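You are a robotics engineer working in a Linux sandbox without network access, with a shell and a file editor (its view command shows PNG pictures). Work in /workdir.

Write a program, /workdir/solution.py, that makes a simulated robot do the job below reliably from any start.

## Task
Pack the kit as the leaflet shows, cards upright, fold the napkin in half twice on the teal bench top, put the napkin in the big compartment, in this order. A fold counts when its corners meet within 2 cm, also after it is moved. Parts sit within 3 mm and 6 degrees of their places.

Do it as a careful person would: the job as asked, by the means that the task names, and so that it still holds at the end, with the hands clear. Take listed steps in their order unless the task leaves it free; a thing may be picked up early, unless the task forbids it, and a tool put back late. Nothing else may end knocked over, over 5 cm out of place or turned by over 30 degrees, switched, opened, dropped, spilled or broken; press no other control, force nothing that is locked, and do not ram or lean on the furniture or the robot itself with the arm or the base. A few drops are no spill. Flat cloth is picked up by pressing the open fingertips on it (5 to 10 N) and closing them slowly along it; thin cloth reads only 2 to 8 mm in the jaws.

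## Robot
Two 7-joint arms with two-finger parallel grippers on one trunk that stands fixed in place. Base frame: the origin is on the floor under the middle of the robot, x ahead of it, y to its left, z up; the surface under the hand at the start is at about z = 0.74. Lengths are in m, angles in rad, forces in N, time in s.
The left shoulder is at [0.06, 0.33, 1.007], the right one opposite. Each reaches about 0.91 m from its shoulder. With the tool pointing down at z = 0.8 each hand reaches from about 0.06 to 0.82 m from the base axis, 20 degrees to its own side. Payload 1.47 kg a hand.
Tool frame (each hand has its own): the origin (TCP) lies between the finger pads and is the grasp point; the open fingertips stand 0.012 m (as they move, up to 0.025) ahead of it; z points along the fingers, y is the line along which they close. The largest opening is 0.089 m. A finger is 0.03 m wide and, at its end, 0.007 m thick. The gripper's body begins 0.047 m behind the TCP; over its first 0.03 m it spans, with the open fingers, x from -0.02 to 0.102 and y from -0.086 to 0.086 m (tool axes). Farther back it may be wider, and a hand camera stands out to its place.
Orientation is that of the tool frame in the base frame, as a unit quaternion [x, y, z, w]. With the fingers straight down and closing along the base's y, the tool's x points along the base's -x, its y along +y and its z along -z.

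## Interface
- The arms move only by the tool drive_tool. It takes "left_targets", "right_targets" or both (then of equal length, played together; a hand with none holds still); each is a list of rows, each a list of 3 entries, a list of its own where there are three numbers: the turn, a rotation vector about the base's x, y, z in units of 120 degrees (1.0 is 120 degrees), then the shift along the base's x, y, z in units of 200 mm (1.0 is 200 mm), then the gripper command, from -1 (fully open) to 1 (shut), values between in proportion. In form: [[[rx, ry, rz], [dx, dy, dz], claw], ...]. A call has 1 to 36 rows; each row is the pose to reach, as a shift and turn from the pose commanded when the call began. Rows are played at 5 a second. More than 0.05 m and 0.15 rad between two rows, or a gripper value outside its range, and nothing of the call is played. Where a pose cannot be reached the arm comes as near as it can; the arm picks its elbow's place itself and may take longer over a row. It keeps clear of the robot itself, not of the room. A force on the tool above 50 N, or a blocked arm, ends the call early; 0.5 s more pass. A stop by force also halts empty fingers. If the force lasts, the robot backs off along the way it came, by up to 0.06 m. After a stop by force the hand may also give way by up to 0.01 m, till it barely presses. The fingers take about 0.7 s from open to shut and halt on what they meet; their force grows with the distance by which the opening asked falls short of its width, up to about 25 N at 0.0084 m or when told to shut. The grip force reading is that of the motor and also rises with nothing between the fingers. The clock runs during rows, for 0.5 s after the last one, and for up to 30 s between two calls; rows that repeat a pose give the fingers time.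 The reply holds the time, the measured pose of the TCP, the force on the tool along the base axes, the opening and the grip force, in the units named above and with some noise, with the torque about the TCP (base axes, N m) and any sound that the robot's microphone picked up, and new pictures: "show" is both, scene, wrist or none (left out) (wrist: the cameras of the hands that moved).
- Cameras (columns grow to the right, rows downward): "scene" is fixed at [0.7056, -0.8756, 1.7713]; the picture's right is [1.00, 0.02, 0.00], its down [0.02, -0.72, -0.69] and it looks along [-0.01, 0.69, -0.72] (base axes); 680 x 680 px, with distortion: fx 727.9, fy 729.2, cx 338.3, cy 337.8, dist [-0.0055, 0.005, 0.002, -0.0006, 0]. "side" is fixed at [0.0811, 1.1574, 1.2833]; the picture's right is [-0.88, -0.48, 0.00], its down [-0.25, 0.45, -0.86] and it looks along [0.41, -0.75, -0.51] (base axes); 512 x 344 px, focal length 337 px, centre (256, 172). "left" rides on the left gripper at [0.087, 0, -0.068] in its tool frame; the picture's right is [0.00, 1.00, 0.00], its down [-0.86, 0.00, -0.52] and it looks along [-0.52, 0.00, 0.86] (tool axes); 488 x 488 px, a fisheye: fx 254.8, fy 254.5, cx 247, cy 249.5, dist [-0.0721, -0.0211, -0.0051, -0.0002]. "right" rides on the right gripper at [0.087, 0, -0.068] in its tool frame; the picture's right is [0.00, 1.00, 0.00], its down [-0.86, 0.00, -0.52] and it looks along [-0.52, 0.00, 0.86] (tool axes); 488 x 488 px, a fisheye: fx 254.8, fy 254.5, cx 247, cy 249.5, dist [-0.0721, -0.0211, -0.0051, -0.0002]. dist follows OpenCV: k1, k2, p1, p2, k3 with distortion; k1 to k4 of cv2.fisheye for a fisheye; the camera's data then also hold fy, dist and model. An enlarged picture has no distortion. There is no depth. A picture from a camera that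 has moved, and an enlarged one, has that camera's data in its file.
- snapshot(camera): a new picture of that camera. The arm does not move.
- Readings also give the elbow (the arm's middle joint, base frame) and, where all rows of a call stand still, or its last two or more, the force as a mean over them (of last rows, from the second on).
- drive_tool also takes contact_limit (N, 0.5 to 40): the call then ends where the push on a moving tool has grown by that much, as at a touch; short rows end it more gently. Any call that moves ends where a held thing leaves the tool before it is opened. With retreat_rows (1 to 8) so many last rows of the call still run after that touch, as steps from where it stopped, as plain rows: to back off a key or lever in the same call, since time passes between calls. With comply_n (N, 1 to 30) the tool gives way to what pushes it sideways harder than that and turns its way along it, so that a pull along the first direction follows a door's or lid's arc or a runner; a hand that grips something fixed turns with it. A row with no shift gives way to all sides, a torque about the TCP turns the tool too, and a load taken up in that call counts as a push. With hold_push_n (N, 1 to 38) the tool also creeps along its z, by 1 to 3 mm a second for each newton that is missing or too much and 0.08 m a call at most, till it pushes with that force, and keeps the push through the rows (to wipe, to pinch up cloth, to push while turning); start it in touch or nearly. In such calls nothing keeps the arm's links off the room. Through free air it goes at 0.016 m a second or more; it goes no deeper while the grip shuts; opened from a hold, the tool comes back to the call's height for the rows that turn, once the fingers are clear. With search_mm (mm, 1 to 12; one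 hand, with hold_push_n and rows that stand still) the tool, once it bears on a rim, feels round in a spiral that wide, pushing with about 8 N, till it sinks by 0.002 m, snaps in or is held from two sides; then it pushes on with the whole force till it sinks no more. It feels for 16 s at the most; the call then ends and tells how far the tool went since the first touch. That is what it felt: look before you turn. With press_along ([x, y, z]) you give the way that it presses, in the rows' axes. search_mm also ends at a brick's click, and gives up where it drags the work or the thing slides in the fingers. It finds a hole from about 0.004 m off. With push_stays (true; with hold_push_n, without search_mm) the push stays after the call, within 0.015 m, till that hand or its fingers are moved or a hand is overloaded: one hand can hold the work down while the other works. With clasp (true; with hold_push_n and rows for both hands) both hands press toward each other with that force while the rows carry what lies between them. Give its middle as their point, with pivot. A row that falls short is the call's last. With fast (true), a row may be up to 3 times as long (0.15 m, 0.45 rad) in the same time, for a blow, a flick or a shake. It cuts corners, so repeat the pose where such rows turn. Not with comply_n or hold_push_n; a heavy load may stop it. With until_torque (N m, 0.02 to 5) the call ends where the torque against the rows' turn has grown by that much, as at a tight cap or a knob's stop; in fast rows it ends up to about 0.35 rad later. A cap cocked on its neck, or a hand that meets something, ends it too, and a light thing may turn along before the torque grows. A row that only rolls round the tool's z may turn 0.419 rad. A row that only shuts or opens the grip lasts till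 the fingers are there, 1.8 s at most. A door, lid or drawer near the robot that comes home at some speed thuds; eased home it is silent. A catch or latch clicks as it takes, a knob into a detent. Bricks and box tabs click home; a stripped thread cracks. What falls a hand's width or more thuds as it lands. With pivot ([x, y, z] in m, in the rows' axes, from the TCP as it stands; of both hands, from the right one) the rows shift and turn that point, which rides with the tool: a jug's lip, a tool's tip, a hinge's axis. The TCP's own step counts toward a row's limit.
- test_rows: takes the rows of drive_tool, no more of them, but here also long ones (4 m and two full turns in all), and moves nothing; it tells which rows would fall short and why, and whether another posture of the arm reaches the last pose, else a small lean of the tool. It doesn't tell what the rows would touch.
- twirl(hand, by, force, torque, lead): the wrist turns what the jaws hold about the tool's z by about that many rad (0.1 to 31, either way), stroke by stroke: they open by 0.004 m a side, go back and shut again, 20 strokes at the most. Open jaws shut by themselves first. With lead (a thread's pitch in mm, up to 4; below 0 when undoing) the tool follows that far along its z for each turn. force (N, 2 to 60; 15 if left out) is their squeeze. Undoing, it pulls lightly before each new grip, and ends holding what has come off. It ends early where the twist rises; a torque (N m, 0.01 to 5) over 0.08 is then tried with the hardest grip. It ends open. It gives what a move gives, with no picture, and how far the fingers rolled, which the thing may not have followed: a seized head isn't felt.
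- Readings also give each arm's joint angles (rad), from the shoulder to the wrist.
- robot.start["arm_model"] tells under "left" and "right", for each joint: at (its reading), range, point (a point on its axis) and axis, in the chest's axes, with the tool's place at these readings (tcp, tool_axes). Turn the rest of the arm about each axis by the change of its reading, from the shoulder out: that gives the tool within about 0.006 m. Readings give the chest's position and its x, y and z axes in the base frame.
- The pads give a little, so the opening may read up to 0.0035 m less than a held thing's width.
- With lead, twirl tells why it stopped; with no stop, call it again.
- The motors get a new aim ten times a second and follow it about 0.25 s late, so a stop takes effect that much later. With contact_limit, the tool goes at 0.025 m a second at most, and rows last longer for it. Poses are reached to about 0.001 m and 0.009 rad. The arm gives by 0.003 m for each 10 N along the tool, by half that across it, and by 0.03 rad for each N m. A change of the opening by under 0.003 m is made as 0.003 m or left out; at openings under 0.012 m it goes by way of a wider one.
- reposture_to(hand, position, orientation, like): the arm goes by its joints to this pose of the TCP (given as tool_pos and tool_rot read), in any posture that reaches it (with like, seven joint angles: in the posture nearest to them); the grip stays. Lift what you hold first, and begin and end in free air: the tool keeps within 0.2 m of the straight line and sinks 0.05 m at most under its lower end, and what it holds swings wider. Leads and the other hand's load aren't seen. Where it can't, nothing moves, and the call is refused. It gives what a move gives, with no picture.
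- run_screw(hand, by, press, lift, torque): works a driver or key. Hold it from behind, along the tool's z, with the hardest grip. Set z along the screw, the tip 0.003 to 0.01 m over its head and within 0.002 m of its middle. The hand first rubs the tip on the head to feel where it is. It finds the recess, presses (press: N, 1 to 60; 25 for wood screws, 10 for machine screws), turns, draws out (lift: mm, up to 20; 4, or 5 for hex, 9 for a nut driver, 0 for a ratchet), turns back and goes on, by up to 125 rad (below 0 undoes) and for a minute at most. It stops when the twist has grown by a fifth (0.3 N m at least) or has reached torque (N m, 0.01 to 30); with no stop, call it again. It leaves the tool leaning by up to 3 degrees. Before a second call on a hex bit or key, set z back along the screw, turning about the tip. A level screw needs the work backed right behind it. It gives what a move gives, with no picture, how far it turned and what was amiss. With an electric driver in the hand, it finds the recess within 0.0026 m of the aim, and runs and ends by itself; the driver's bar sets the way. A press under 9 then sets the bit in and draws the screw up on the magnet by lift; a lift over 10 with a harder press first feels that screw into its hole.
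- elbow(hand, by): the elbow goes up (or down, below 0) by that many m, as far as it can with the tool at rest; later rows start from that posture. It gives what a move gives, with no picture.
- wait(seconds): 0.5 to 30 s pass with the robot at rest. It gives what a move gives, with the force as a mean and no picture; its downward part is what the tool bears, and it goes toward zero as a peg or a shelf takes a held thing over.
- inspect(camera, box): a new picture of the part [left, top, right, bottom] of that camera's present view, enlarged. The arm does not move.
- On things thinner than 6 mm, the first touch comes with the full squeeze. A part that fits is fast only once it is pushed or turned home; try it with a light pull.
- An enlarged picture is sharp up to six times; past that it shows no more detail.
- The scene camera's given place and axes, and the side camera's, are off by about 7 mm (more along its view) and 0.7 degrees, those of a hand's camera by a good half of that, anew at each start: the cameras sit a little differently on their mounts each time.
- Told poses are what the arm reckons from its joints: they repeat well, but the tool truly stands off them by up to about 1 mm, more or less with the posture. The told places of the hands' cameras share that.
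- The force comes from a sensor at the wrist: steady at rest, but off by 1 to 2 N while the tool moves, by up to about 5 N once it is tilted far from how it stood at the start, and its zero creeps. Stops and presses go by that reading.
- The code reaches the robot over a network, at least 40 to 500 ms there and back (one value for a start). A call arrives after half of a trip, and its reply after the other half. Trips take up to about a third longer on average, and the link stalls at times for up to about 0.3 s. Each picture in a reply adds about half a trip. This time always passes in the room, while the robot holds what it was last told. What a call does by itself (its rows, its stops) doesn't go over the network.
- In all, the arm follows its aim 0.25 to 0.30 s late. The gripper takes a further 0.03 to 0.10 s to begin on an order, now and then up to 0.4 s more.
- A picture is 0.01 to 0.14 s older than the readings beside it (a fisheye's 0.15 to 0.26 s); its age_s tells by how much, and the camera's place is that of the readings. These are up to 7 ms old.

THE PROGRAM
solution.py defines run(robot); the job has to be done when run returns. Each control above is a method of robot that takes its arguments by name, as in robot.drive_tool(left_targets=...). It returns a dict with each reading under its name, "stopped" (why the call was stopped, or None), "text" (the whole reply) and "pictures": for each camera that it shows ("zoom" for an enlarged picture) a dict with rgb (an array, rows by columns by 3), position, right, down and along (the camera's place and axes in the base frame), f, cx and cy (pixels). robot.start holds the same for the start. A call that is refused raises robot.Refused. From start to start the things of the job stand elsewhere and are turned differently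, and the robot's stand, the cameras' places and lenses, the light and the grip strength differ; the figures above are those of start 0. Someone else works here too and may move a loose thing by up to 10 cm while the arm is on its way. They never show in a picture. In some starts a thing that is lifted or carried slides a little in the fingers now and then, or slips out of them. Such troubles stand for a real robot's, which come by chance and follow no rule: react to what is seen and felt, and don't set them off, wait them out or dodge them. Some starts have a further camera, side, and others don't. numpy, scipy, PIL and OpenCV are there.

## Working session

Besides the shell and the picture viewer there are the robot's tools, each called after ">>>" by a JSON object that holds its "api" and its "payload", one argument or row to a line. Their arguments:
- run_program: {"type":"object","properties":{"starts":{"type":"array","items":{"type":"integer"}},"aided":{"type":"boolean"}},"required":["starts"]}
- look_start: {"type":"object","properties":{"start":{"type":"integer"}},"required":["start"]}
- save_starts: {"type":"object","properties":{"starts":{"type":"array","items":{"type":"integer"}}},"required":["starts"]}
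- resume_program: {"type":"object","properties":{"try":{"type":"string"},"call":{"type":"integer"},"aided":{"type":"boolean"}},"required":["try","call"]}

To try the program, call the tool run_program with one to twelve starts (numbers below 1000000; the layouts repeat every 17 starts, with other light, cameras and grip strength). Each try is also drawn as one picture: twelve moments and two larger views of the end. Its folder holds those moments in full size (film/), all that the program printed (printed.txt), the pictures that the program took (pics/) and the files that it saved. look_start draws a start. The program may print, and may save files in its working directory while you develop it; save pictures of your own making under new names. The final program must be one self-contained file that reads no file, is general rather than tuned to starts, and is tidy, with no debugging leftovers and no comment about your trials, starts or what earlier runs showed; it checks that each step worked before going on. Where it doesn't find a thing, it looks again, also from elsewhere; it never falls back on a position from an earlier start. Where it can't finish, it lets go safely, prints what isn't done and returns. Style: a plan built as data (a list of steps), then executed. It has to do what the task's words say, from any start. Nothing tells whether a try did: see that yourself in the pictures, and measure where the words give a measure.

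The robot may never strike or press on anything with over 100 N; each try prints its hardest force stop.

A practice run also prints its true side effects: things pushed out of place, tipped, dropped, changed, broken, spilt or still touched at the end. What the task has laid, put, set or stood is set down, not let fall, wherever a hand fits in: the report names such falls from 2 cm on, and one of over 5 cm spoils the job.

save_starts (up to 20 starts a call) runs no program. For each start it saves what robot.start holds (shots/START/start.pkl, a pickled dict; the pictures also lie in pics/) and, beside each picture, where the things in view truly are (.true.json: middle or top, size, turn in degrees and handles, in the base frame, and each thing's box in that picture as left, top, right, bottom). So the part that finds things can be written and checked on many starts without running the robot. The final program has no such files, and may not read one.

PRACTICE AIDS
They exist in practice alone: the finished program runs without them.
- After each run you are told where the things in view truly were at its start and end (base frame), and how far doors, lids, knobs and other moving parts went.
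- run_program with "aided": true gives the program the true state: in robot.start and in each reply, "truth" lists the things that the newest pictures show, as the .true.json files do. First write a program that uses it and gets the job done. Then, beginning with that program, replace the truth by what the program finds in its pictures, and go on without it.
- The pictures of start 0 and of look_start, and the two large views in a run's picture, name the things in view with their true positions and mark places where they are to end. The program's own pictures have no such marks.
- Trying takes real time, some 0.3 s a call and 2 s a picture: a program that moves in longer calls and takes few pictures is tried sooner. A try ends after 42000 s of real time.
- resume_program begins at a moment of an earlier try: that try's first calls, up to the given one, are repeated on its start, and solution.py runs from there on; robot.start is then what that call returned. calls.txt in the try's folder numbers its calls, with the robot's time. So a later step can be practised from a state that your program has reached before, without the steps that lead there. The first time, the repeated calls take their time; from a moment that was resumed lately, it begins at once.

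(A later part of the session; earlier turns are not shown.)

```bash
cd /workdir && cat dev/p2_edges.py dev/p3_kit.py dev/dbg.py dev/pk.py dev/full.py dev/fast.py b.sh f.sh
```

```text
# ---------------------------------------------------------------- fitting outlines to pictures

def edge(a, b, outward, sign=0, step=0.004):
    """Rows of point, tangent, outward direction and sign (+1: brighter outward, 0: either)."""
    a, b = np.array(a, float), np.array(b, float)
    count = max(2, int(norm(b - a) / step))
    points = a + (b - a) * ((np.arange(count) + 0.5) / count)[:, None]
    return np.hstack([points, np.tile([*unit(b - a), *outward, sign], (count, 1))])


def ring(centre, radius, sign=0, count=28):
    angles = (np.arange(count) + 0.3) * 2 * np.pi / count
    out = np.stack([np.cos(angles), np.sin(angles), 0 * angles], 1)
    return np.hstack([centre + radius * out, np.cross(UP, out), out, np.full((count, 1), sign)])


def gripper_mask(view):
    """The pixels that the hand's own fingers and body may cover."""
    half = view.width / 2
    tip = fingertip(view.width) + 0.0015
    lumps = [corners([-0.04, -0.05, -0.09], [0.022, 0.05, -0.042])]
    for side in (-1, 1):
        lumps += [corners([-0.0165, half - 0.001, tip - 0.04], [0.0165, half + 0.0082, tip]) * [1, side, 1],
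                  corners([-0.012, half, tip - 0.05], [0.012, half + 0.014, tip - 0.018]) * [1, side, 1],
                  corners([-0.02, half - 0.002, -0.06], [0.02, half + 0.03, tip - 0.036]) * [1, side, 1]]
    return cover(view, [view.tcp(lump) for lump in lumps])


def fingertip(width):
    """How far the fingertips stand ahead of the TCP."""
    return np.sqrt(0.055 ** 2 - (width / 2 - 0.01) ** 2) - 0.031


def tips_at(point, yaw, tilt, width):
    """The tool pose that has the fingertips just on this point."""
    pose = tool(point, yaw, tilt)
    return pose + (0.015 * abs(np.sin(tilt)) * UP - fingertip(width) * pose.R[:, 2])


def cover(view, lumps, mask=None):
    """Marks the pixels covered by convex lumps, each given by its corners."""
    mask = np.zeros(view.rgb.shape[:2], np.uint8) if mask is None else mask
    for lump in lumps:
        lump = np.vstack([lump, (lump + np.roll(lump, 1, 0)) / 2, (lump + np.roll(lump, 2, 0)) / 2])
        ahead = (lump - view.eye.p) @ view.eye.R[:, 2] > 0.01
        if ahead.sum() > 2:
            pixels = np.clip(view.project(lump[ahead]), -4000, 4000)
            cv2.fillConvexPoly(mask, cv2.convexHull(pixels.round().astype(np.int32)), 1)
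    return mask


def across(view, rows, eye, mask):
    """The rows of an outline that can be seen, with their pixels, normals and pixels per metre."""
    pixels = view.project(rows[:, :3], eye)
    along = unit(view.project(rows[:, :3] + 1e-4 * rows[:, 3:6], eye) - pixels)
    normals = along[:, ::-1] * [-1, 1]
    outward = ((view.project(rows[:, :3] + 1e-4 * rows[:, 6:9], eye) - pixels) * normals).sum(1)
    normals *= np.where(outward < 0, -1, 1)[:, None]
    seen = view.inside(pixels, 5) & (sample(mask, pixels) == 0) & ((rows[:, :3] - eye.p) @ eye.R[:, 2] > 0.02)
    scale = view.f[0] / np.median(norm(rows[:, :3] - eye.p, axis=1)) if len(rows) else 1.0
    return rows[seen], pixels[seen], normals[seen], scale


def contrast(change, signs):
    """The strength of an edge from the change of colour over it."""
    either = norm(change, axis=-1) / np.sqrt(3)
    return np.where(signs == 0, either, signs * change.mean(-1))


def trace(view, rows, eye, mask, reach):
    """Looks for the picture's edge within reach (m) of each point of the outline."""
    rows, pixels, normals, scale = across(view, rows, eye, mask)
    reach = max(reach * scale, 2.5)
    step = max(0.5, reach / 16)
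    image = cv2.GaussianBlur(view.rgb.astype(np.float32), (0, 0), max(0.7, step))
    offsets = np.arange(-int(reach / step) - 2, int(reach / step) + 3) * step
    line = pixels[:, None] + normals[:, None] * offsets[:, None]
    sideways = 1.5 * normals[:, None, ::-1] * [-1, 1]
    colours = sum(sample(image, line + k * sideways) for k in (-1, 0, 1)) / 3
    change = (colours[:, 3:] - colours[:, :-3]) * 120 / (colours[:, 3:] + colours[:, :-3] + 60).mean(-1, keepdims=True)
    strength = contrast(change, rows[:, 9:10])
    offsets = (offsets[3:] + offsets[:-3]) / 2
    peaks = strength[:, 1:-1] * (strength[:, 1:-1] >= np.maximum(strength[:, :-2], strength[:, 2:]))
    best = (np.sqrt(np.maximum(peaks, 0)) * np.exp(-(offsets[1:-1] / reach) ** 2)).argmax(1) + 1
    a, b, c = (strength[np.arange(len(best)), best + k] for k in (-1, 0, 1))
    shift = offsets[best] + step * np.clip((a - c) / np.minimum(2 * (a - 2 * b + c), -1e-6), -1, 1)
    weight = np.clip((b - 2.5) / 5, 0, 1) * (b >= np.maximum(a, c))
    return rows[:, :3], pixels + normals * shift[:, None], normals, weight, scale


def fit(terms, spread, reaches, start=None):
    """Finds the small changes x that lay outlines onto the edges in pictures.

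    A term is (view, mask, outline, eye): eye(x) is the camera's pose in the outline's frame, and
    outline(eye) the rows to look for. spread tells how far each entry of x may be from zero.
    Returns x, the share of the outlines that was met, and how many points were in view.
    """
    spread = np.array(spread, float)
    x = np.zeros(len(spread)) if start is None else np.array(start, float)
    for reach in reaches:
        marks = [trace(view, outline(eye(x)), eye(x), mask, reach) for view, mask, outline, eye in terms]
        weights = np.concatenate([mark[3] for mark in marks])
        scales = np.concatenate([np.full(len(mark[3]), mark[4]) for mark in marks])
        if len(weights) < 8:
            return x, 0.0, len(weights)

        def misses(x):
            return np.concatenate([((view.project(mark[0], eye(x)) - mark[1]) * mark[2]).sum(1)
                                   for (view, _, _, eye), mark in zip(terms, marks)])

        miss = misses(x)
        J = np.stack([(misses(x + 1e-5 * e) - miss) / 1e-5 for e in np.eye(len(x))], 1)
        change = np.zeros(len(x))
        for softness in (1, 0.5, 0.25, 0.25):
            w = weights / (1 + ((miss + J @ change) / np.maximum(0.6, softness * reach * scales)) ** 2) ** 2
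            change = -np.linalg.solve(J.T @ (J * w[:, None]) + np.diag(spread ** -2), J.T @ (w * miss) + x / spread ** 2)
        x = x + change
    met = (weights > 0.2) & (abs(miss + J @ change) < np.maximum(1.0, 0.0005 * scales))
    return x, met.mean(), len(met)


# ---------------------------------------------------------------- colours

def tones(view):
    """Each pixel's redness, blueness and brightness in logarithms, relative to the bench top."""
    logs = np.log(cv2.GaussianBlur(view.rgb.astype(np.float32), (0, 0), 0.7) + 10)
    tone = np.dstack([logs[..., 0] - logs[..., 1], logs[..., 2] - logs[..., 1], logs.mean(2)])
    spots = tone[::4, ::4].reshape(-1, 3)
    teal = spots[(spots[:, 0] < -0.2) & (spots[:, 1] > -0.22)]
    return tone - (np.median(teal, 0) if len(teal) > 50 else np.median(spots, 0))


def likeness(tone, colour):
    """From 0 to 1, how well the tones agree with a colour given as ranges."""
    low, high = np.array(colour).T
    return np.exp(-((np.maximum(0, np.maximum(low - tone, tone - high)) / [0.07, 0.07, 0.14]) ** 2).sum(-1))


class Chart:
    """What several views show over a part of the bench, as maps at chosen heights."""

    def __init__(self, views, low, high, cell=0.003):
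        self.cell = cell
        xs, ys = (np.arange(low[k], high[k], cell) for k in (0, 1))
        self.grid = np.stack([*np.meshgrid(xs, ys, indexing='ij'), np.full((len(xs), len(ys)), BENCH)], -1)
        self.views = [(view, tones(view), gripper_mask(view)) for view in views]
        self.layers = {}

    def seen(self, height):
        """For each view, the tones of the cells at this height and which cells it shows."""
        if height not in self.layers:
            self.layers[height] = []
            for view, tone, mask in self.views:
                pixels = view.project(self.grid + height * UP)
                seen = view.inside(pixels) & (sample(mask, pixels) == 0)
                self.layers[height].append((sample(tone, pixels), seen))
        return self.layers[height]

    def layer(self, height, colour):
        """How much the views agree that each cell at this height has the colour."""
        votes = sum(likeness(tone, colour) * seen for tone, seen in self.seen(height))
        count = sum(seen for _, seen in self.seen(height))
        return ((votes / np.maximum(count, 1.15)) ** 2).astype(np.float32)

    def stencil(self, size, yaw):
        """Averages over a disc (one size) or rectangle (two), less a band round it."""
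        reach = int((norm(size) / 2 + 0.02) / self.cell)
        spots = np.stack(np.meshgrid(*[np.arange(-reach, reach + 1) * self.cell] * 2, indexing='ij'), -1)
        if len(size) == 1:
            beyond = norm(spots, axis=-1) - size[0] / 2
        else:
            beyond = (abs(spots @ turn([0, 0, yaw])[:2, :2]) - np.array(size) / 2).max(-1)
        inner = np.clip(0.5 - beyond / self.cell, 0, 1)
        band = (beyond > 0.003) & (beyond < 0.013)
        return (inner / inner.sum() - band / band.sum()).astype(np.float32)

    def guesses(self, patches, count, allowed=None):
        """The likeliest poses of a thing with these patches (height, colour, size), with their scores."""
        yaws = [0.0] if len(patches[0][2]) == 1 else rad(np.arange(-90, 90, 3))
        maps = [self.layer(height, colour) for height, colour, _ in patches]
        scores = np.array([sum(cv2.filter2D(layer, -1, self.stencil(patch[2], yaw), borderType=cv2.BORDER_CONSTANT)
                               for layer, patch in zip(maps, patches)) / len(maps) for yaw in yaws])
        best = scores.max(0) * (1 if allowed is None else allowed)
        found = []
        for _ in range(count):
            cell = np.unravel_index(best.argmax(), best.shape)
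            found.append((upright(self.grid[cell], yaws[scores[:, cell[0], cell[1]].argmax()]), float(best[cell])))
            best[norm(self.grid - self.grid[cell], axis=-1) < 0.02] = -1
        return found


# ---------------------------------------------------------------- the kit

# Colours as ranges of redness, blueness and brightness relative to the bench top.
GREEN = ((0.0, 0.2), (-0.8, -0.38), (-0.1, 0.7))
YELLOW = ((0.38, 0.55), (-1.1, -0.55), (0.2, 0.8))
RED = ((0.85, 1.5), (-0.42, -0.12), (-0.35, 0.3))
BLACK = ((0.28, 0.4), (-0.05, 0.03), (-0.95, -0.25))
WHITE = ((0.22, 0.34), (-0.03, 0.04), (0.7, 1.1))
IVORY = ((0.27, 0.37), (-0.14, -0.07), (0.0, 0.9))
WOOD = ((0.4, 0.53), (-0.3, -0.19), (-0.15, 0.7))
GOLD = ((0.42, 0.58), (-0.92, -0.62), (-0.55, 0.35))
AMBER = ((0.56, 0.9), (-0.6, -0.14), (-0.8, 0.05))
FOREST = ((-0.16, 0.08), (-0.23, -0.14), (-0.95, 0.1))
PAPER = ((0.22, 0.37), (-0.14, 0.04), (0.0, 1.1))
WALNUT = ((0.4, 0.56), (-0.18, -0.07), (-0.8, -0.15))

# The box's frame: x runs toward the holes, y to the left, and z starts on the bench.
FLOOR, TRAY, RIM, LEDGE = 0.006, 0.0222, 0.036, 0.0175
BACK_ROW, FRONT_ROW, PITCH = 0.1442, 0.0883, 0.053
HOLES = ([(BACK_ROW, (1.5 - k) * PITCH, r) for k, r in enumerate((0.021, 0.021, 0.019, 0.0175))]
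         + [(FRONT_ROW, (1.5 - k) * PITCH, 0.016) for k in range(4)])
SLOT_LINE = -0.1729
SLOTS = ((0.0359, 0.0916, 0.004), (-0.0577, 0.0495, 0.005))     # middle, length, width
GUIDE_LINE = 0.0555
BAY = np.array([-0.055, 0.0, FLOOR])                            # the middle of the big compartment
RACK = 0.016                                                    # the height of the cards' racks on the bench
BOX_PATCHES = [(0.03, (*WOOD[:2], (-1.0, 0.9)), (0.346, 0.236))]


def box_rows():
    far, near, half, wall = 0.18, -0.1656, 0.11775, 0.0075
    rows = [ring([x, y, TRAY], r, 1) for x, y, r in HOLES]
    for x, out in ((far, 1), (near, -1)):
        rows += [edge([x, -0.114, RIM], [x, 0.114, RIM], [out, 0, 0], -1, 0.006),
                 edge([x - out * wall, -0.105, RIM], [x - out * wall, 0.105, RIM], [-out, 0, 0], -1, 0.006)]
    for out in (-1, 1):
        rows += [edge([near + 0.004, out * half, z], [far - 0.004, out * half, z], [0, out, 0], sign, 0.006)
                 for z, sign in ((RIM, -1), (0, 0))]
        for y, length, width in SLOTS:
            x, end = SLOT_LINE + out * width / 2, y + out * length / 2
            rows += [edge([x, y - length / 2 + 0.002, LEDGE], [x, y + length / 2 - 0.002, LEDGE], [out, 0, 0], 1, 0.003),
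                     edge([SLOT_LINE - 0.001, end, LEDGE], [SLOT_LINE + 0.001, end, LEDGE], [0, out, 0], 1, 0.0006)]
    return np.vstack(rows)


BOX_ROWS = box_rows()


def box_outline(eye):
    """The box's edges that stand out from this place: its silhouette, holes and slots."""
    points, sight = BOX_ROWS[:, :3], eye.p - BOX_ROWS[:, :3]
    at_rim = points + sight * ((RIM - points[:, 2]) / sight[:, 2])[:, None]
    facing = (sight * BOX_ROWS[:, 6:9]).sum(1)
    rim = (points[:, 2] == RIM) & (facing < -0.005 * (BOX_ROWS[:, 7] == 0))
    foot = (points[:, 2] == 0) & (facing >= 0)
    hole = (points[:, 2] == TRAY) & (at_rim[:, 0] < 0.170) & (abs(at_rim[:, 1]) < 0.108)
    slot = (points[:, 2] == LEDGE) & (at_rim[:, 0] < -0.1675)
    return BOX_ROWS[rim | foot | hole | slot]


def finger_rows(width):
    """The edges of the fingers against the background, in the tool frame."""
    half, tip = width / 2, 0.0187
    rows = []
    for s in (-1, 1):
        rows += [edge([0.015, s * (half + 0.007), tip - 0.014], [0.015, s * (half + 0.007), tip - 0.001], [0, s, 0], 1, 0.0006),
                 edge([0.015, s * (half + 0.0026), tip], [0.015, s * (half + 0.0064), tip], [0, 0, 1], 1, 0.0002)]
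    return np.vstack(rows)


def flat(x):
    """A change of (x, y, yaw) as a nudge of a pose."""
    return [x[0], x[1], 0, 0, 0, x[2]]


def find_box(view, last=None):
    """The box's pose from one wide picture, or None; the search also starts from where it was last seen."""
    best, mask = (0.45, None), gripper_mask(view)
    blobs = Chart([view], (0.2, -0.55), (1.0, 0.45), 0.005).guesses(BOX_PATCHES, 2)
    guesses = [pose.nudged(flat([x, y, yaw])).nudged(flat([-0.007, 0, 0]))
               for pose, _ in blobs for x in (0, -0.015, 0.015) for y in (0, -0.015, 0.015) for yaw in (0, np.pi)]
    for guess in [last] * bool(last) + guesses:
        term = (view, mask, box_outline, lambda x: guess.nudged(flat(x)).inv() @ view.eye.nudged(x[3:]))
        x, met, count = fit([term], [0.01, 0.01, 0.05] + [0.003] * 6, (0.012, 0.008, 0.005, 0.003))
        if met > best[0] and count > 150:
            best = (met, guess.nudged(flat(x)))
        if best[0] > 0.7:
            break
    return best[1]


def solve_mount(views, finger_view, box):
    """The camera's offset from its told place, the box's pose, and how well both outlines were met."""
    def box_eye(k, view):
        return lambda x: box.nudged([*x[6:9], 0, 0, x[9]]).inv() @ view.told.nudged(x[:6] + x[10 + 6 * k:16 + 6 * k])

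    spread = [0.005] * 3 + [0.007] * 3 + [0.01, 0.01, 0.0005, 0.03] + ([0.0003] * 3 + [0.0004] * 3) * len(views)
    terms = [(view, gripper_mask(view), box_outline, box_eye(k, view)) for k, view in enumerate(views)]
    x, _, _ = fit(terms, spread, (0.009, 0.007, 0.005, 0.003, 0.002))
    rows, clear = finger_rows(finger_view.width), np.zeros(finger_view.rgb.shape[:2], np.uint8)
    mount = finger_view.tcp.inv() @ finger_view.told
    terms.append((finger_view, clear, lambda eye: rows, lambda x: mount.nudged(x[:6])))
    x, met, _ = fit(terms, spread, (0.003, 0.002, 0.0015, 0.001), x)
    fingers_met = fit([(finger_view, clear, lambda eye: rows, lambda _: mount.nudged(x[:6]))], [1], [0.001])[1]
    return x[:6], box.nudged([*x[6:8], 0, 0, 0, x[9]]), min(met, fingers_met)


# ---- dev only
import pickle
LOG = []
TAG = ['']
_look = Hand.look
def look(self, *a, **k):
    v = _look(self, *a, **k)
    import sys
    LOG.append(dict(rgb=v.rgb, tag=TAG[0] or sys._getframe(1).f_code.co_name, hand=self.name, told=(v.told.p, v.told.R), tcp=(v.tcp.p, v.tcp.R), f=v.f, c=v.c, model=v.model, k=v.k,
                    width=v.width, fix=self.fix.copy(), truth=self.rig.reading.get('truth'), joints=self.read('joint angles'), meas=(self.pose.p, self.pose.R), clock=self.rig.reading.get('clock')))
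    return v
Hand.look = look
def dump():
    for k in range(0, len(LOG), 35): pickle.dump(LOG[k:k + 35], open(f'log{k // 35:02d}.pkl', 'wb'))
def things(r): return {t['name']: t for t in (r['truth']['things'] if isinstance(r['truth'], dict) else r['truth'])}
np.set_printoptions(precision=4, suppress=True, linewidth=160)
TN={'divider':'box divider','garlic bulb':'garlic bulb','salt pot':'salt pot','vinegar bottle':'vinegar bottle','tamper':'wooden tamper','dill jar':'dill seed jar','mustard jar':'mustard seed jar','chilli jar':'chilli flake jar','peppercorn jar':'peppercorn jar','gift card':'gift card','price ticket':'kit price ticket'}
SAID = []
def say(*a):
    f = lambda v: f'{v:.4f}' if isinstance(v, float) and 0 < abs(v) < 0.01 else f'{v:.2f}' if isinstance(v, float) else np.array2string(v, precision=1, floatmode='fixed', separator=',').replace(' ', '') if isinstance(v, np.ndarray) else str(v)
    SAID.append(f'{len(LOG):3d} ' + ' '.join(map(f, a))); open('said.txt', 'w').write('\n'.join(SAID) + '\n')
def probe(pk, part, hand, held):
    r = pk.rig.reading
    if hand is None:
        if 'truth' in r and TN[part.name] in things(r): t = things(r)[TN[part.name]]; say('  true-placed', (np.array(t['centre']) - part.pose([0, 0, part.height / 2])) * 1000, 'tilt', t['tilt'])
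        return
    LOG[-1]['held'] = (held.p, held.R); LOG[-1]['part'] = part.name
    if 'truth' in r and TN[part.name] in things(r):
        t = things(r)[TN[part.name]]; c = (hand.pose @ held)([0, 0, part.height / 2])
        say('  true-believed', (np.array(t['centre']) - c) * 1000, 'tilt', t['tilt'])

def aftermath(pk):
    rig = pk.rig; rig.note(rig.robot.wait(seconds=2))
    for h in rig.hands: h.look()
    r = rig.note(rig.robot.snapshot(camera='scene')); LOG.append(dict(rgb=r['pictures']['scene']['rgb'], tag='scene'))
def C(rig): return np.array(things(rig.reading)['napkin']['own_corners'])
def has(rig): return 'truth' in rig.reading and 'napkin' in things(rig.reading)
def rectify(v, f, w, h, cell=0.0005, z=0.002):
    xs = np.arange(-w / 2, w / 2, cell); ys = np.arange(h / 2, -h / 2, -cell)
    return sample(v.rgb, v.project(f(np.stack([*np.meshgrid(xs, ys), np.full((len(ys), len(xs)), z)], -1))))
def state(rig, tag, along, across=None):
    if not has(rig): return
    c = C(rig); across = -np.cross(UP, along) if across is None else across; ints = lambda v: str((np.array(v) * 1000).round().astype(int).tolist()).replace(' ', '')
    pairs = [norm(c[i] - c[j]) for i in range(4) for j in range(i)]
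    if min(pairs) > 0.2: return say(tag, 'open', ints(c[:, :2]))
    if max(pairs) > 0.2:
        a = unit((c[0] + c[3] - c[1] - c[2]) * [1, 1, 0]); b = -UP if tag == 'hang' else np.cross(UP, a)
        return say(tag, 'STRIP lower-top A', ints([(c[3] - c[0]) @ a, (c[3] - c[0]) @ b]), 'B', ints([(c[2] - c[1]) @ a, (c[2] - c[1]) @ b]))
    d = (c - c[1])[[2, 3, 0]]
    say(tag, 'SQUARE along', ints(d @ along), 'across', ints(d @ across), 'MAX', round(max(pairs) * 1000), things(rig.reading)['napkin']['lies_open'], round(rig.reading['clock']))
def peek(who, tag, what):
    if isinstance(who, Rig):
        if tag in SHOTS:
            h = min(who.hands, key=lambda h: h.pose.p[2] - 0.02 * h.side); TAG[0] = 'p'; h.look(h.pose(corners([0.01, -0.045, -0.01], [0.025, 0.045, 0.045])), pad=5); TAG[0] = ''
        return state(who, tag, -UP if tag == 'hang' else -what, np.cross(UP, what))
    if tag == 'stowed':
        LOG.append(dict(rgb=rectify(what, who.packer.box @ Pose(BAY), 0.24, 0.24), tag='rect')); return state(who.rig, tag, -who.packer.box.R[:, 0])
    f = who.cloth.facing(rad(25)); big = who.cloth.sides(0).max() > 0.2
    LOG.append(dict(rgb=rectify(what, f, 0.38 if big else 0.22, 0.38 if who.cloth.sides(0).min() > 0.2 else 0.22), tag='rect'))
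    x = f.R[:, 0]
    if has(who.rig) and not big:
        d = C(who.rig).mean(0) - f.p; x = max([-f.R[:, 0], f.R[:, 1]], key=lambda a: d @ a - np.cross(UP, a) @ d)
    state(who.rig, tag, x)
def aftermath(rig):
    rig.note(rig.robot.wait(seconds=2))
    r = rig.note(rig.robot.snapshot(camera='scene')); LOG.append(dict(rgb=r['pictures']['scene']['rgb'], tag='scene'))
SKIP = ()
def run(robot):
    rig = Rig(robot); packer = Packer(rig); folder = Folder(rig, packer); failed = False
    try:
        for name, action, arguments in make_plan(rig, packer, folder):
            if name.startswith(SKIP) or failed and name.startswith('pack'): continue
            say('==', name, round(rig.reading['clock']))
            try: carry_out(action, arguments)
            except (Trouble, robot.Refused) as e:
                print('TROUBLE', name, e); say('TROUBLE', e); aftermath(rig); rig.withdraw(); failed = True
                if not name.startswith('pack'): break
            if name.startswith('calibrate'): say('fix', str([(h.fix * 1000).round(3).tolist() for h in rig.hands]), str(packer.box.p.round(4).tolist()), str(round(packer.box.yaw, 4)))
        pass
    finally: dump()

SHOTS = ('tipped', 'pinched', 'ironed', 'landed')
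CAMS = {}
def zoom(rig, point, half=0.16, cam='scene', tag='z'):
    d = rig.robot.snapshot(camera=cam)['pictures'][cam] if cam not in CAMS else CAMS[cam]; CAMS[cam] = d
    v = View(d); px = v.project(np.array(point)); h = half * v.f[0] / norm(np.array(point) - v.eye.p)
    b = np.clip([px - h, px + h], 0, np.array(d['rgb'].shape[1::-1])).ravel().astype(int).tolist()
    try: r = rig.robot.inspect(camera=cam, box=b); LOG.append(dict(rgb=r['pictures']['zoom']['rgb'], tag=tag))
    except rig.robot.Refused: pass
SHOTS = ()
#!/bin/bash
# dev build: parts + debug hooks + experiment files
cd /workdir; cat dev/p[0-9]_*.py dev/dbg.py "$@" > solution.py; python3 -m py_compile solution.py
python3 dev/lint.py solution.py
#!/bin/bash
# final build
cd /workdir; python3 dev/strip.py; python3 -m py_compile solution.py; python3 dev/lint.py solution.py all
```

```bash
cd /workdir && cat dev/p7_napkin.py dev/p8_fold.py
```

```text
# ---------------------------------------------------------------- the napkin

CHECK = 0.023                                # from one red stripe to the next


class Cloth:
    """The napkin's outline on the bench, and the picture that shows it."""

    def __init__(self, outline, view):
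        self.outline, self.view = outline, view
        middle, _, angle = cv2.minAreaRect((outline[:, :2] / MM).astype(np.float32))
        self.frame = upright([middle[0] * MM, middle[1] * MM, BENCH], rad(angle))

    def facing(self, angle):
        """Its frame, with x along the side nearest to this heading."""
        return upright(self.frame.p, angle + wrap(self.frame.yaw - angle, np.pi / 2))

    def corners(self, angle):
        """Its corners in that frame's order: back right, front right, front left, back left."""
        local = self.facing(angle).inv()(self.outline)
        return np.array([self.outline[np.argsort(local @ [x, y, 0])[-2:]].mean(0)
                         for x, y in ((-1, -1), (1, -1), (1, 1), (-1, 1))])

    def sides(self, angle):
        """The lengths of its two sides along the heading, and of the two across it."""
        points = self.corners(angle)
        return norm(points - np.roll(points, -1, 0), axis=1)[[0, 2, 1, 3]].reshape(2, 2)

    def line(self, angle, share, inset):
        """Two points inset from its edges on a line along the heading, at this share of its width from the right."""
        points = self.corners(angle)
        back, front = points[:2] + share * (points[:1:-1] - points[:2])
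        frame = upright((back + front) / 2, bearing(front - back))
        x, y, _ = frame.inv()(self.outline).T
        near = (abs(y) < 0.015) & (abs(x) > 0.35 * norm(front - back))
        ends = [np.median(x[near & (x * side > 0)]) if (near & (x * side > 0)).any()
                else side * norm(front - back) / 2 for side in (-1, 1)]
        return frame([[ends[0] + inset, 0, 0], [ends[1] - inset, 0, 0]])

    def first_stripe(self, angle, share):
        """How far from the back end of that line the top layer's check has a red stripe, give or take whole checks."""
        back, front = self.line(angle, share, 0)
        x, y = np.meshgrid(np.arange(40, 120) * CHECK / 40, np.linspace(-CHECK, CHECK, 21) / 2)
        points = upright(back, bearing(front - back))(np.stack([x, y, np.full_like(x, 0.003)], -1))
        redness = sample(tones(self.view), self.view.project(points))[..., 0]
        return np.angle((redness * np.exp(2j * np.pi * x / CHECK)).sum()) * CHECK / (2 * np.pi)

    def lies_in(self, view):
        """Tells if the picture has no bench top inside this outline and no red check just outside it."""
        chart = Chart([view], self.frame.p - 0.26, self.frame.p + 0.26)
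        (tone, seen), = chart.seen(0.003)
        cells = ((self.outline - chart.grid[0, 0])[:, 1::-1] / chart.cell).round().astype(np.int32)
        inside = cv2.fillPoly(np.zeros(seen.shape, np.uint8), [cells], 1)
        seen = seen & (norm(chart.grid - view.eye.p, axis=-1) < 0.35)
        bare = seen & (cv2.erode(inside, np.ones((5, 5))) > 0) & (abs(tone[..., :2]).max(-1) < 0.08)
        red = seen & (cv2.dilate(inside, np.ones((7, 7))) < cv2.dilate(inside, np.ones((15, 15)))) & (tone[..., 0] > 0.7)
        say(' lies', int(bare.sum()), int(red.sum()))
        return bare.sum() + 4 * red.sum() < 60


def find_cloth(view, height=0.002):
    """The outline of the red and white check in one picture, or None."""
    def disc(cells):
        return cv2.getStructuringElement(cv2.MORPH_ELLIPSE, (cells, cells))

    chart = Chart([view], view.eye.p - 0.5, view.eye.p + 0.5, 0.0015)
    (tone, seen), = chart.seen(height)
    plain = seen & (tone[..., 1] > -0.13)
    red = cv2.morphologyEx((plain & (tone[..., 0] > 0.6)).astype(np.uint8), cv2.MORPH_OPEN, disc(3))
    check = cv2.morphologyEx(cv2.morphologyEx(red, cv2.MORPH_CLOSE, disc(25)), cv2.MORPH_OPEN, disc(25))
    if not check.any():
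        return None
    white = np.percentile(tone[..., 0][check > 0], 10)
    cloth = (plain & (tone[..., 0] > 0.6 * white)).astype(np.uint8) & cv2.dilate(check, disc(45)) & cv2.dilate(red, disc(33))
    cloth = cv2.morphologyEx(cv2.morphologyEx(cloth, cv2.MORPH_CLOSE, disc(3)), cv2.MORPH_OPEN, np.ones((3, 3)))
    cells = max(cv2.findContours(cloth, cv2.RETR_EXTERNAL, cv2.CHAIN_APPROX_NONE)[0], key=cv2.contourArea)
    return Cloth(chart.grid[cells[:, 0, 1], cells[:, 0, 0]], view) if cv2.contourArea(cells) * chart.cell ** 2 > 0.008 else None


def cloth_middle(view):
    """How far aside of the fingers the middle between the strip's ends lies; nan unless both are seen."""
    frame, tone, ends = upright(view.tcp.p, view.tcp.yaw).at_height(BENCH + 0.003), tones(view), []
    lengths = np.arange(0.16, 0.06, -0.0005)
    for side in (-1, 1):
        lines = [[[x, side * length, 0] for length in lengths] for x in np.linspace(-0.028, -0.01, 7)]
        redness, blueness, _ = sample(tone, view.project(frame(lines))).T
        redness = (redness * (blueness > -0.15)).max(1)
        ends.append(lengths[(redness > 0.25 + np.median(redness[:30]) / 2).argmax()])
    say('  ends', np.array(ends) * 1000)
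    return frame.R[:, 1] * ((ends[1] - ends[0]) / 2 if max(ends) < 0.15 else np.nan)


# ---------------------------------------------------------------- handling cloth

WIDE = 0.087                                 # the opening for gathering the most cloth
LEAD = {'left': -0.0043, 'right': -0.0014}   # where the strip is taken, from its middle, as laying it shifts the halves


def stroke(hands, start, end, force, way=0 * UP):
    """Presses the fingertips on the cloth and slowly shuts or opens them; given a way, only the finger on that side moves.

    The hands quiver a little, so that no row waits for the fingers and friction does not halt them.
    """
    narrow, wide = sorted((start, end))
    ramp = [*np.linspace(wide, max(wide - 0.016, narrow, 0.0135), 5), *np.arange(wide - 0.022, max(narrow, 0.0135), -0.006), narrow]
    widths = [start] * 6 + (ramp if start > end else ramp[::-1]) + [end] * (1 if narrow else 3)
    steps = [upright((width - start) / 2 * way + 0.6 * (fingertip(width) - fingertip(start)) * UP,
                     0.003 * (-1) ** k * (4 < k < len(ramp) + 5)) for k, width in enumerate(widths)]
    t0 = hands[0].rig.reading['clock']  # dev
    dev_stopped = hands[0].rig.play({hand: [Pose(hand.pose.p + step.p, step.R @ hand.pose.R) for step in steps] for hand in hands},
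                      {hand: [claw_for(width) for width in widths] for hand in hands}, hold_push_n=force, press_along=[0, 0, -1])
    say(" stroke", dev_stopped, [(h.width, float(h.read('finger_force')), float(h.read('contact_force')[2])) for h in hands], round(hands[0].rig.reading['clock'] - t0))


def gather(hands, start, end, force, way=0 * UP):
    """Gathers a pleat in each hand, and eases the hands off the cloth."""
    stroke(hands, start, end, force, way)
    hands[0].rig.move({hand: [hand.pose + 0.007 * UP] for hand in hands}, hold=2)
    say('pinch', [(h.name, h.width, float(h.read('finger_force'))) for h in hands])


def open_toward(rig, way, opening):
    """Opens the hands so that only the finger on this side moves."""
    widths = {hand: np.linspace(max(hand.width, 0.0135), opening, int(opening / 0.008)) for hand in rig.hands}
    rig.play({hand: [hand.pose + (width - hand.width) / 2 * way for width in widths[hand]] for hand in widths},
             {hand: [claw_for(width) for width in widths[hand]] for hand in widths})


def pinch(hands, opening, force):
    """Takes a pleat of a single layer in each hand, pressing harder if one of them comes up empty."""
    rig, poses = hands[0].rig, {hand: [hand.pose] for hand in hands}
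    for more in (0, 1.5, 3):
        gather(hands, opening, 0, force + more)
        if all(hand.width > 0.001 for hand in hands):
            return True
        rig.grip(hands, opening)
        rig.move(poses)
    return False


def pinch_middle(rig, along):
    """Gathers the strip's middle till its bend stands above the pads, which would else squeeze the inner layer out.

    The hands are centred by sight between the strokes. The last stroke is made only if the corners would else miss
    each other. Gives the length gathered from each half.
    """
    def offsets():
        return np.nan_to_num([cloth_middle(hand.look()) @ along + LEAD[hand.name] for hand in rig.hands])

    poses, gathered = {hand: hand.pose + -fingertip(WIDE) * UP for hand in rig.hands}, (WIDE - 0.016) / 2
    gather(rig.hands, WIDE, 0.016, 11)
    for before, wide, narrow in ((0.016, 0.05, 0.016), (0.016, 0.044, 0), (0.006, 0.03, 0)):
        rig.grip(rig.hands, wide)
        for tries_left in (2, 1, 0):
            rig.move({hand: [hand.pose.at_height(pose.p[2] + 0.03), pose + 0.03 * UP, pose + fingertip(wide) * UP]
                      for hand, pose in poses.items()}, hold=3)
            shifts = offsets()
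            say(' centre', shifts * 1000)
            if not tries_left or abs(shifts).max() < 0.0012:
                break
            poses = {hand: poses[hand] + shift * along for hand, shift in zip(rig.hands, shifts)}
        gather(rig.hands, wide, narrow, 11)
        gathered += (wide - before) / 2
        say(' final', offsets() * 1000) if not narrow else None
        if not narrow and abs(offsets() @ [2.7, -1.1] + 0.0035) < 0.011:
            break
    peek(rig, 'pinched', -np.cross(UP, pair_frame(rig).R[:, 0]))
    return gathered


def let_go(rig, way, opening, wipe):
    """Opens the fingers ahead, wipes the pleat over with the finger behind it, and lifts the hands."""
    steps = [(share * opening, 0.0) for share in (0.35, 0.7, 1, 1)] + [(opening, share) for share in (0.3, 0.6, 1)]
    paths = {hand: [hand.pose + (width / 2 * (way + abs(hand.pose.R[2, 1]) * UP) + share * (wipe * way + 0.008 * UP))
                    for width, share in steps] for hand in rig.hands}
    rig.play(paths, {hand: [claw_for(width) for width, _ in steps] for hand in rig.hands})
    rig.move({hand: [hand.arm.eased(hand.pose + 0.1 * UP)] for hand in rig.hands})


def tip_frame(hand):
    return upright(hand.pose([0, 0, fingertip(hand.width)]), hand.pose.yaw)


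def pair_frame(rig):
    """A frame between the fingertips of both hands, with x from the right to the left one."""
    right, left = tip_frame(rig.right).p, tip_frame(rig.left).p
    return upright((right + left) / 2, bearing(left - right))


def pull_taut(rig):
    """Draws the hands apart till the cloth between them pulls."""
    way = pair_frame(rig).R[:, 0]
    rig.move({hand: [hand.arm.eased(hand.pose + 0.023 * UP)] for hand in rig.hands}, pace=0.02, hold=1)
    for step in [0.012] + [0.002] * 9:
        rig.move({hand: [hand.arm.eased(hand.pose + step * hand.side * way)] for hand in rig.hands}, hold=2)
        pull = -(rig.left.read('contact_force') - rig.right.read('contact_force')) @ way / 2
        if pull > 1.5:
            break
    say('taut', round(norm(rig.left.pose.p - rig.right.pose.p), 4), round(pull, 2))


def carry_cloth(rig, grips, start, frames, pace):
    stopped = rig.carry(grips, between(start, frames, pace))
    if stopped or any(hand.width < 0.001 for hand in grips):
        raise Trouble(f'the napkin cannot be carried: {stopped or "it slipped"}')


def hang_and_lay(rig, drop, end, way, rolls, run_up):
    """Lifts the cloth till it hangs by so much from both hands, and draws it out flat along the way till they are at the end.

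    Over the run-up they sink but slowly, so that the hems trail. They lean along the way by the rolls:
    by the first while the cloth hangs, by the second at the end.
    """
    def rolled(frame, angle):
        return Pose(frame.p, turn(angle * np.cross(UP, way)) @ frame.R)

    frame = pair_frame(rig)
    grips = {hand: frame.inv() @ hand.pose for hand in rig.hands}
    low = rolled(end, rolls[0]) + ((drop - 0.01) * (UP - way) - 0.015 * way)
    top = low + (0.045 * UP - run_up * way)
    end = rolled(end, rolls[1]) + 0.007 * np.sin(rolls[1]) * UP
    carry_cloth(rig, grips, frame, [frame.at_height(top.p[2])] + [top] * 6, 0.03)
    peek(rig, 'hang', way)
    carry_cloth(rig, grips, top, [low, end + (0.016 * UP - 0.02 * way), end], 0.02)
    peek(rig, 'laid', way)


# ---------------------------------------------------------------- folding

class Folder:
    """Keeps track of the napkin, folds it beside the box and draws it into the big compartment."""

    def __init__(self, rig, packer):
        self.rig, self.packer = rig, packer
        self.cloth, self.size = None, None
        self.border = None                         # how far the first stripe is from the hem that will end on top
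        self.hand, self.level = rig.left, 0.0      # the hand that looks at it, and the height of what it lies on

    @property
    def wall(self):
        """The y of the box's left side at its widest."""
        return self.packer.box([[-0.18, 0.118, 0], [0.18, 0.118, 0]])[:, 1].max()

    def see(self, near, height):
        """Looks down on the napkin, first over the given point and then round it."""
        hand = self.hand
        self.rig.other(hand).park()
        hand.grip(OPEN)
        spots = [near + np.array(shift) for shift in ([0, 0, 0], [0, 0.15, 0], [-0.15, -0.15, 0], [0.1, 0, 0])]
        for _ in range(7):
            spot = np.clip(spots.pop(0), [0.36, -0.3, BENCH], [0.7, 0.65, BENCH])
            hand.go(hand.arm.eased(overhead(spot, 0, height)), hold=3)
            view = hand.look()
            self.cloth = find_cloth(view, self.level + 0.002)
            if self.cloth:
                pixels = view.project(self.cloth.outline)
                if view.inside(pixels, 12).all() and not sample(cv2.dilate(gripper_mask(view), np.ones((9, 9))), pixels).any():
                    peek(self, 'seen', view)
                    return
                spots.insert(0, self.cloth.frame.p)
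                height = min(0.48, height + 0.03)
            if not spots:
                break
        raise Trouble('the napkin is not to be seen whole')

    def touch_down(self, spots, opening, layers):
        """Brings each hand's open fingertips just over its spot (point, yaw, tilt), unless the napkin has been moved."""
        poses = {hand: tips_at(point + (self.level + 0.003 + 0.0015 * layers) * UP, yaw, tilt, opening) for hand, (point, yaw, tilt) in spots.items()}
        middle = np.mean([pose.p for pose in poses.values()], 0)
        for hand, pose in poses.items():
            hand.grip(opening)
            apart = (pose.p - middle) * max(0, 0.14 / (norm(pose.p - middle) + 1e-9) - 1)
            hand.go(hand.arm.eased(pose + (0.07 * UP + apart)), hold=2)
        if not self.cloth.lies_in(self.hand.look()):
            self.see(self.cloth.frame.p, 0.4)
            raise Moved('the napkin does not stay where it is')
        self.rig.move({hand: [pose + 0.02 * UP, pose] for hand, pose in poses.items()}, pace=0.025)

    def slide(self, point, yaw, layers, start, goal):
        """Presses the left hand's open fingertips on a point of the cloth, and slides it along from one frame to another."""
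        hand = self.rig.left
        self.touch_down({hand: (point, yaw, 0.0)}, 0.08, layers)
        path = between(hand.pose, [goal @ start.inv() @ hand.pose], 0.02, 0.25)
        hand.play([hand.pose] * 6 + path, hold_push_n=3, press_along=[0, 0, -1])
        hand.move(hand.pose + 0.04 * UP)

    def confirm(self, angle, shares):
        """Makes sure that the napkin's sides along and across the heading are these shares of its full size."""
        excess = self.cloth.sides(angle) - self.size * np.array(shares)[:, None]
        say('excess', excess.ravel() * 1000)
        if abs(excess).max() > 0.04:
            raise Trouble('the napkin does not lie neatly folded')

    def find(self):
        self.see(self.packer.box([0, 0.36, 0]), 0.4)
        self.size, self.border = 1.03 * self.cloth.sides(0).mean(), self.cloth.first_stripe(np.pi / 2, 0.5)

    def side_spots(self):
        right, left = self.cloth.line(np.pi / 2, 0.5, 0.02)
        yaw = bearing(left - right)
        return {self.rig.right: (right, yaw, rad(4)), self.rig.left: (left, yaw, 0.0)}

    def spots_across(self, right, left):
        """Spots for two hands close together, which stand back to back."""
        yaw = bearing(left - right)
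        return {self.rig.right: (right, yaw + np.pi, -rad(2)), self.rig.left: (left, yaw, 0.0)}

    def draw_near(self):
        """Slides the napkin toward the robot by its near edge, till the right hand reaches the middle of its side."""
        for _ in range(3):
            point, far = self.cloth.line(0, 0.5, 0.03)
            start, goal = upright(point, bearing(far - point)), upright([0.31, self.wall + 0.18, BENCH])
            if self.rig.right.arm.spare(tips_at(*self.side_spots()[self.rig.right], 0)) > 0.012:
                return
            self.slide(point, start.yaw, 1, start, goal)
            self.see(goal([0.13, 0, 0]), 0.4)
        raise Trouble('the napkin cannot be drawn within reach')

    def fold_first(self):
        """Lifts the napkin by the middles of two sides, and lays it down as a strip."""
        self.draw_near()
        rig, half = self.rig, self.cloth.sides(np.pi / 2)[1].mean() / 2
        self.touch_down(self.side_spots(), 0.036, 1)
        if not pinch(rig.hands, 0.036, 7.5):
            raise Trouble('the napkin cannot be pinched')
        pull_taut(rig)
        strip = upright([0.43, min(self.wall + 0.25, 0.335), BENCH + 0.005], rad(30))
        way = -strip.R[:, 1]
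        hang_and_lay(rig, half - 0.014, strip + half / 2 * way, way, (rad(22), rad(10)), 0.05)
        let_go(rig, way, 0.04, 0.025)
        self.see(strip.p, 0.34)
        self.confirm(rad(30), (1, 0.5))

    def fold_second(self):
        """Lifts the strip by its middle, and lays it down as a square."""
        rig, half, along = self.rig, self.cloth.sides(rad(120))[1].mean() / 2, self.cloth.facing(rad(30)).R[:, 0]
        self.touch_down(self.spots_across(*self.cloth.line(rad(120), 0.5, 0.018) + np.outer([LEAD['right'], LEAD['left']], along)), WIDE, 2)
        gathered = pinch_middle(rig, along)
        crease = upright([0.475, self.wall + 0.115, BENCH + 0.006], np.pi / 2)
        way = -crease.R[:, 1]
        hang_and_lay(rig, half - gathered + 0.008, crease, way, (rad(35), rad(30)), 0.085)
        let_go(rig, way, 0.085, 0.04)
        self.see(crease.p, 0.28)

    def tighten(self):
        """Draws the top layer out to the other hems by a small pleat, if its check shows that it falls short of them."""
        hand, short = self.rig.left, (self.cloth.first_stripe(0, 0.8) - self.border + 0.003) % CHECK - 0.003
        say('short', short * 1000)
        if short > 0.008:
            corner = Pose(self.cloth.corners(0)[3], self.cloth.facing(0).R)
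            self.touch_down({hand: (corner([0.04 + short, -0.026, 0]), corner.yaw + np.pi / 2, 0.0)}, 0.03, 3)
            if pinch([hand], 0.03, 6):
                pulled = hand.pose + min(short - 0.004, 0.014) * corner.R @ [-1, -0.4, 0]
                hand.move(hand.pose + 0.004 * UP, pulled + 0.004 * UP, pulled + -0.004 * UP, pace=0.005)
                stroke([hand], 0, 0.03, 2.5)
            hand.move(hand.pose + 0.04 * UP)
            self.see(self.cloth.frame.p, 0.28)
        self.confirm(0, (0.5, 0.5))

    def stow(self):
        """Lifts the napkin by a tall pleat, stands that in the box, and draws it out flat by the hems."""
        rig, box, way = self.rig, self.packer.box, self.cloth.facing(0).R[:, 0]
        shares = 1 - (TAIL + WIDE / 2) / self.cloth.sides(np.pi / 2)[1, ::-1, None]
        self.touch_down(self.spots_across(*self.cloth.line(np.pi / 2, shares, 0.02)), WIDE, 4)
        way = -pair_frame(rig).R[:, 1]
        poses = {hand: hand.pose + ((0.078 - WIDE) / 2 * way + (fingertip(0.078) - fingertip(WIDE)) * UP) for hand in rig.hands}
        gather(rig.hands, WIDE, 0.018, 12, way)
        peek(rig, 'gathered', way)
        rig.move({hand: [hand.pose + 0.015 * UP] for hand in poses})
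        open_toward(rig, way, 0.078)
        rig.move({hand: [pose + 0.015 * UP, pose] for hand, pose in poses.items()})
        gather(rig.hands, 0.078, 0, 7, way)
        peek(rig, 'pinched', way)
        last = pair_frame(rig)
        grips = {hand: last.inv() @ hand.pose for hand in rig.hands}
        for leg in PATH:
            frames = [last.at_height(BENCH + 0.1)] * (leg is PATH[0])
            frames += [box @ Pose([x, 0, FLOOR + z], turn([0, -rad(roll), 0]) @ turn([0, 0, np.pi / 2])) for x, z, roll in leg]
            carry_cloth(rig, grips, last, frames, 0.018)
            last = frames[-1]
            peek(rig, 'leg', box.R[:, 0])
        back = -box.R[:, 0]
        open_toward(rig, back, 0.018)
        stroke(rig.hands, 0.018, 0.085, 3, back)
        peek(rig, 'spread', box.R[:, 0])
        tips = pair_frame(rig) + 0.049 * back
        frames = between(tips, [tips.nudged([0, 0.005, 0, -0.15, 0, 0]), tips.nudged([0, 0.032, 0, -0.15, 0, 0])], 0.008)
        rig.play({hand: [frame @ tips.inv() @ hand.pose for frame in frames] for hand in rig.hands}, {}, hold_push_n=3, press_along=[0, 0, -1])
        peek(rig, 'drawn', box.R[:, 0])
        rig.move({hand: [hand.arm.eased(hand.pose + 0.1 * UP)] for hand in rig.hands})
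        self.level = FLOOR
        self.see(box(BAY), 0.26)
        peek(self, 'stowed', self.hand.look())
        say('sides', self.cloth.sides(box.yaw).ravel() * 1000)
        if abs(box.inv()(self.cloth.outline) - BAY)[:, :2].max() > 0.11 or self.cloth.sides(box.yaw).min() < 0.3 * self.size:
            raise Trouble('the napkin does not lie flat in the big compartment')
TAIL = 0.04
PATH = [[(-0.06, 0.094, 0)], [(-0.06, 0.055, -15), (-0.02, 0.022, -15), (0.007, 0.008, 0)]]
```

```bash
cd /workdir && ls runs/089_start84 && grep -n -i "force\|stop" runs/089_start84/calls.txt | grep -v "contact_limit" | head -20; head -5 runs/089_start84/calls.txt; cat runs/089_start84/said.txt | cut -c1-150 | sed -n 1,95p
```

```text
calls.txt
film
film.png
log00.pkl
log01.pkl
log02.pkl
pics
printed.txt
said.txt
solution.py
1 3.9 s reposture_to
2 7.6 s reposture_to
3 8.4 s drive_tool
4 9.8 s drive_tool
5 11.2 s drive_tool
  0 == raise the arms 0
  0 == calibrate the left camera 8
  7 left cal [2.4,2.8,-2.8,7.2,0.4,0.5] 0.98
  7 fix [[2.429, 2.843, -2.788, 7.227, 0.403, 0.475], [0.0, 0.0, 0.0, 0.0, 0.0, 0.0]] [0.6199, -0.1333, 0.74] -0.0645
  7 == calibrate the right camera 34
 14 right cal [1.6,0.3,7.9,2.8,3.3,-2.6] 0.93
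 14 fix [[2.429, 2.843, -2.788, 7.227, 0.403, 0.475], [1.631, 0.331, 7.928, 2.805, 3.347, -2.646]] [0.62, -0.1336, 0.74] -0.0632
 14 == find the parts 67
 18 survey []
 18 == pack the divider 91
 18 divider right 5.00 2.89 True
 20  pre None [-0.5,-0.5,-0.0] -0.17 0.86
 20  grip 0.0001 [0.0,-0.2,0.0] True
 21  box [0.1,-0.4,-0.4,0.0,0.1,-0.3] 0.96 274
 21   true-believed [-0.0,0.7,-0.2] tilt 0
 21  lower 0 [-0.0] [0.3,-0.2]
 21   true-placed [0.5,0.5,0.0] tilt 0
 21  tap True 0.92
 21   true-placed [0.5,0.5,0.0] tilt 0
 21 == pack the garlic bulb 147
 21 garlic bulb right 20.00 1.69 True
 22  pre None [0.2,-0.2,0.0] -0.0000 0.69
 23  grip -0.0002 [0.4,-0.2,0.1] 0.79
 24  held True [-0.1,0.0,0.0] [0.5,-0.4,0.2] (np.float64(0.87),)
 25  box [-0.8,0.1,-0.7,0.0,0.0,1.8] 0.92 112
 25   true-believed [0.2,0.2,-0.0] tilt 0
 25  lower 0 [0.0] [0.1,0.5]
 26  sits [-0.4,1.6,0.0] 0.73
 26 == pack the salt pot 181
 26 salt pot left 35.00 2.48 True
 27  pre None [0.0,0.3,-0.0] 0.0000 1.00
 28  grip -0.0001 [0.2,-0.4,0.2] 1.00
 29  held True [-0.7,0.1,0.8] [0.5,-1.3,0.3] (np.float64(0.95),)
 30  box [0.2,1.0,-0.8,-0.0,0.0,-1.4] 0.98 112
 30   true-believed [-0.2,0.6,-2.7] tilt 2
 30  lower 1 [2.7,2.7] [0.8,-0.1]
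 31  sits [0.6,0.1,-0.0] 1.00
 31 == pack the vinegar bottle 232
 31 vinegar bottle right 20.00 0.02 True
 32  pre None [0.6,-0.4,0.0] -0.0000 0.86
 33  grip 0.0006 [0.4,0.0,-0.1] 0.79
 34  held True [-0.2,0.2,-0.2] [-0.3,-0.6,-0.1] (np.float64(0.66), 'free', np.float64(0.69))
 35  box [0.1,-0.7,-0.7,-0.0,-0.0,2.5] 0.98 132
 35   true-believed [-0.3,0.0,0.7] tilt 1
 35  lower 0 [-0.3] [0.5,-0.3]
 36  sits [0.5,-0.1,0.0] 0.83
 36 == pack the tamper 274
 36 tamper right 20.00 0.14 True
 37  pre None [-0.7,-0.6,0.0] -0.0000 0.93
 38  grip 0.0001 [0.1,-0.3,0.1] 0.94
 39  held True [0.0,0.0,0.1] [0.7,0.2,0.2] (np.float64(0.81), 'free', np.float64(0.81))
 40  box [0.4,-0.3,-0.6,0.0,-0.0,-0.5] 0.98 93
 40   true-believed [0.2,0.5,-0.2] tilt 1
 40  lower 2 [0.0] [0.4,-0.7]
 41  sits [0.3,-0.0,0.0] 0.82
 41 == pack the dill jar 307
 41 dill jar left 30.00 1.21 True
 42  pre None [-0.0,-0.1,0.0] -0.0000 1.00
 43  grip -0.0004 [0.5,-0.6,0.2] 0.99
 44  held True [-0.0,0.1,-0.6] [-0.2,0.0,-0.1] (np.float64(0.95),)
 45  box [-0.1,1.0,-0.5,0.0,0.0,-0.5] 0.94 110
 45   true-believed [0.6,0.4,0.6] tilt 0
 45  lower 1 [-0.6] [0.8,-0.3]
 46  sits [0.5,0.1,0.0] 0.95
 46 == pack the mustard jar 355
 46 mustard jar right 5.00 0.87 True
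 47  pre None [-0.7,1.0,0.0] -0.0000 0.88
 48  grip -0.0004 [-0.1,-0.9,-0.4] 0.77
 49  held True [0.0,-0.1,-0.0] [-0.6,-0.4,-0.1] (np.float64(0.91),)
 50  box [0.0,-0.8,-0.4,0.0,0.0,1.3] 0.98 177
 50   true-believed [0.6,-0.1,0.6] tilt 0
 50  lower 0 [-0.2] [0.0,-0.2]
 51  sits [0.1,-0.3,0.0] 0.95
 51 == pack the chilli jar 400
 51 chilli jar right 25.00 0.32 True
 52  pre None [-0.4,-1.2,-0.0] 0.0000 0.99
 53  grip -0.0004 [0.3,0.0,-0.2] 0.95
 54  held True [0.1,0.0,-2.2] [-0.2,0.0,-0.1] (np.float64(0.94),)
 55  box [0.4,0.3,-0.5,0.0,0.0,-1.6] 1.00 57
 55   true-believed [-0.5,0.1,-0.1] tilt 0
 55  lower 0 [-0.0] [0.1,-0.1]
 56  sits [-0.3,0.0,0.0] 0.95
 56 == pack the peppercorn jar 431
 56 peppercorn jar right 5.00 1.85 True
 57  pre None [-2.0,-0.5,0.0] -0.0000 0.84
 58  grip -0.0004 [0.5,-0.4,-0.1] 0.74
 59  held True [-0.1,-0.1,-0.1] [0.2,-0.3,0.0] (np.float64(0.91),)
 60  box [-0.6,-0.3,-0.2,0.0,0.0,0.4] 0.97 71
 60   true-believed [0.2,0.2,0.2] tilt 1
 60  lower 1 [-0.4] [1.5,0.2]
 61  sits [1.2,0.4,0.0] 0.95
 61 == pack the gift card 467
 61 gift card right 15.00 2.90 True
 63  pre None [0.6,2.9,-0.0] 1.38 0.73
 63  grip -0.0003 [0.0,-0.2,0.0] True
```

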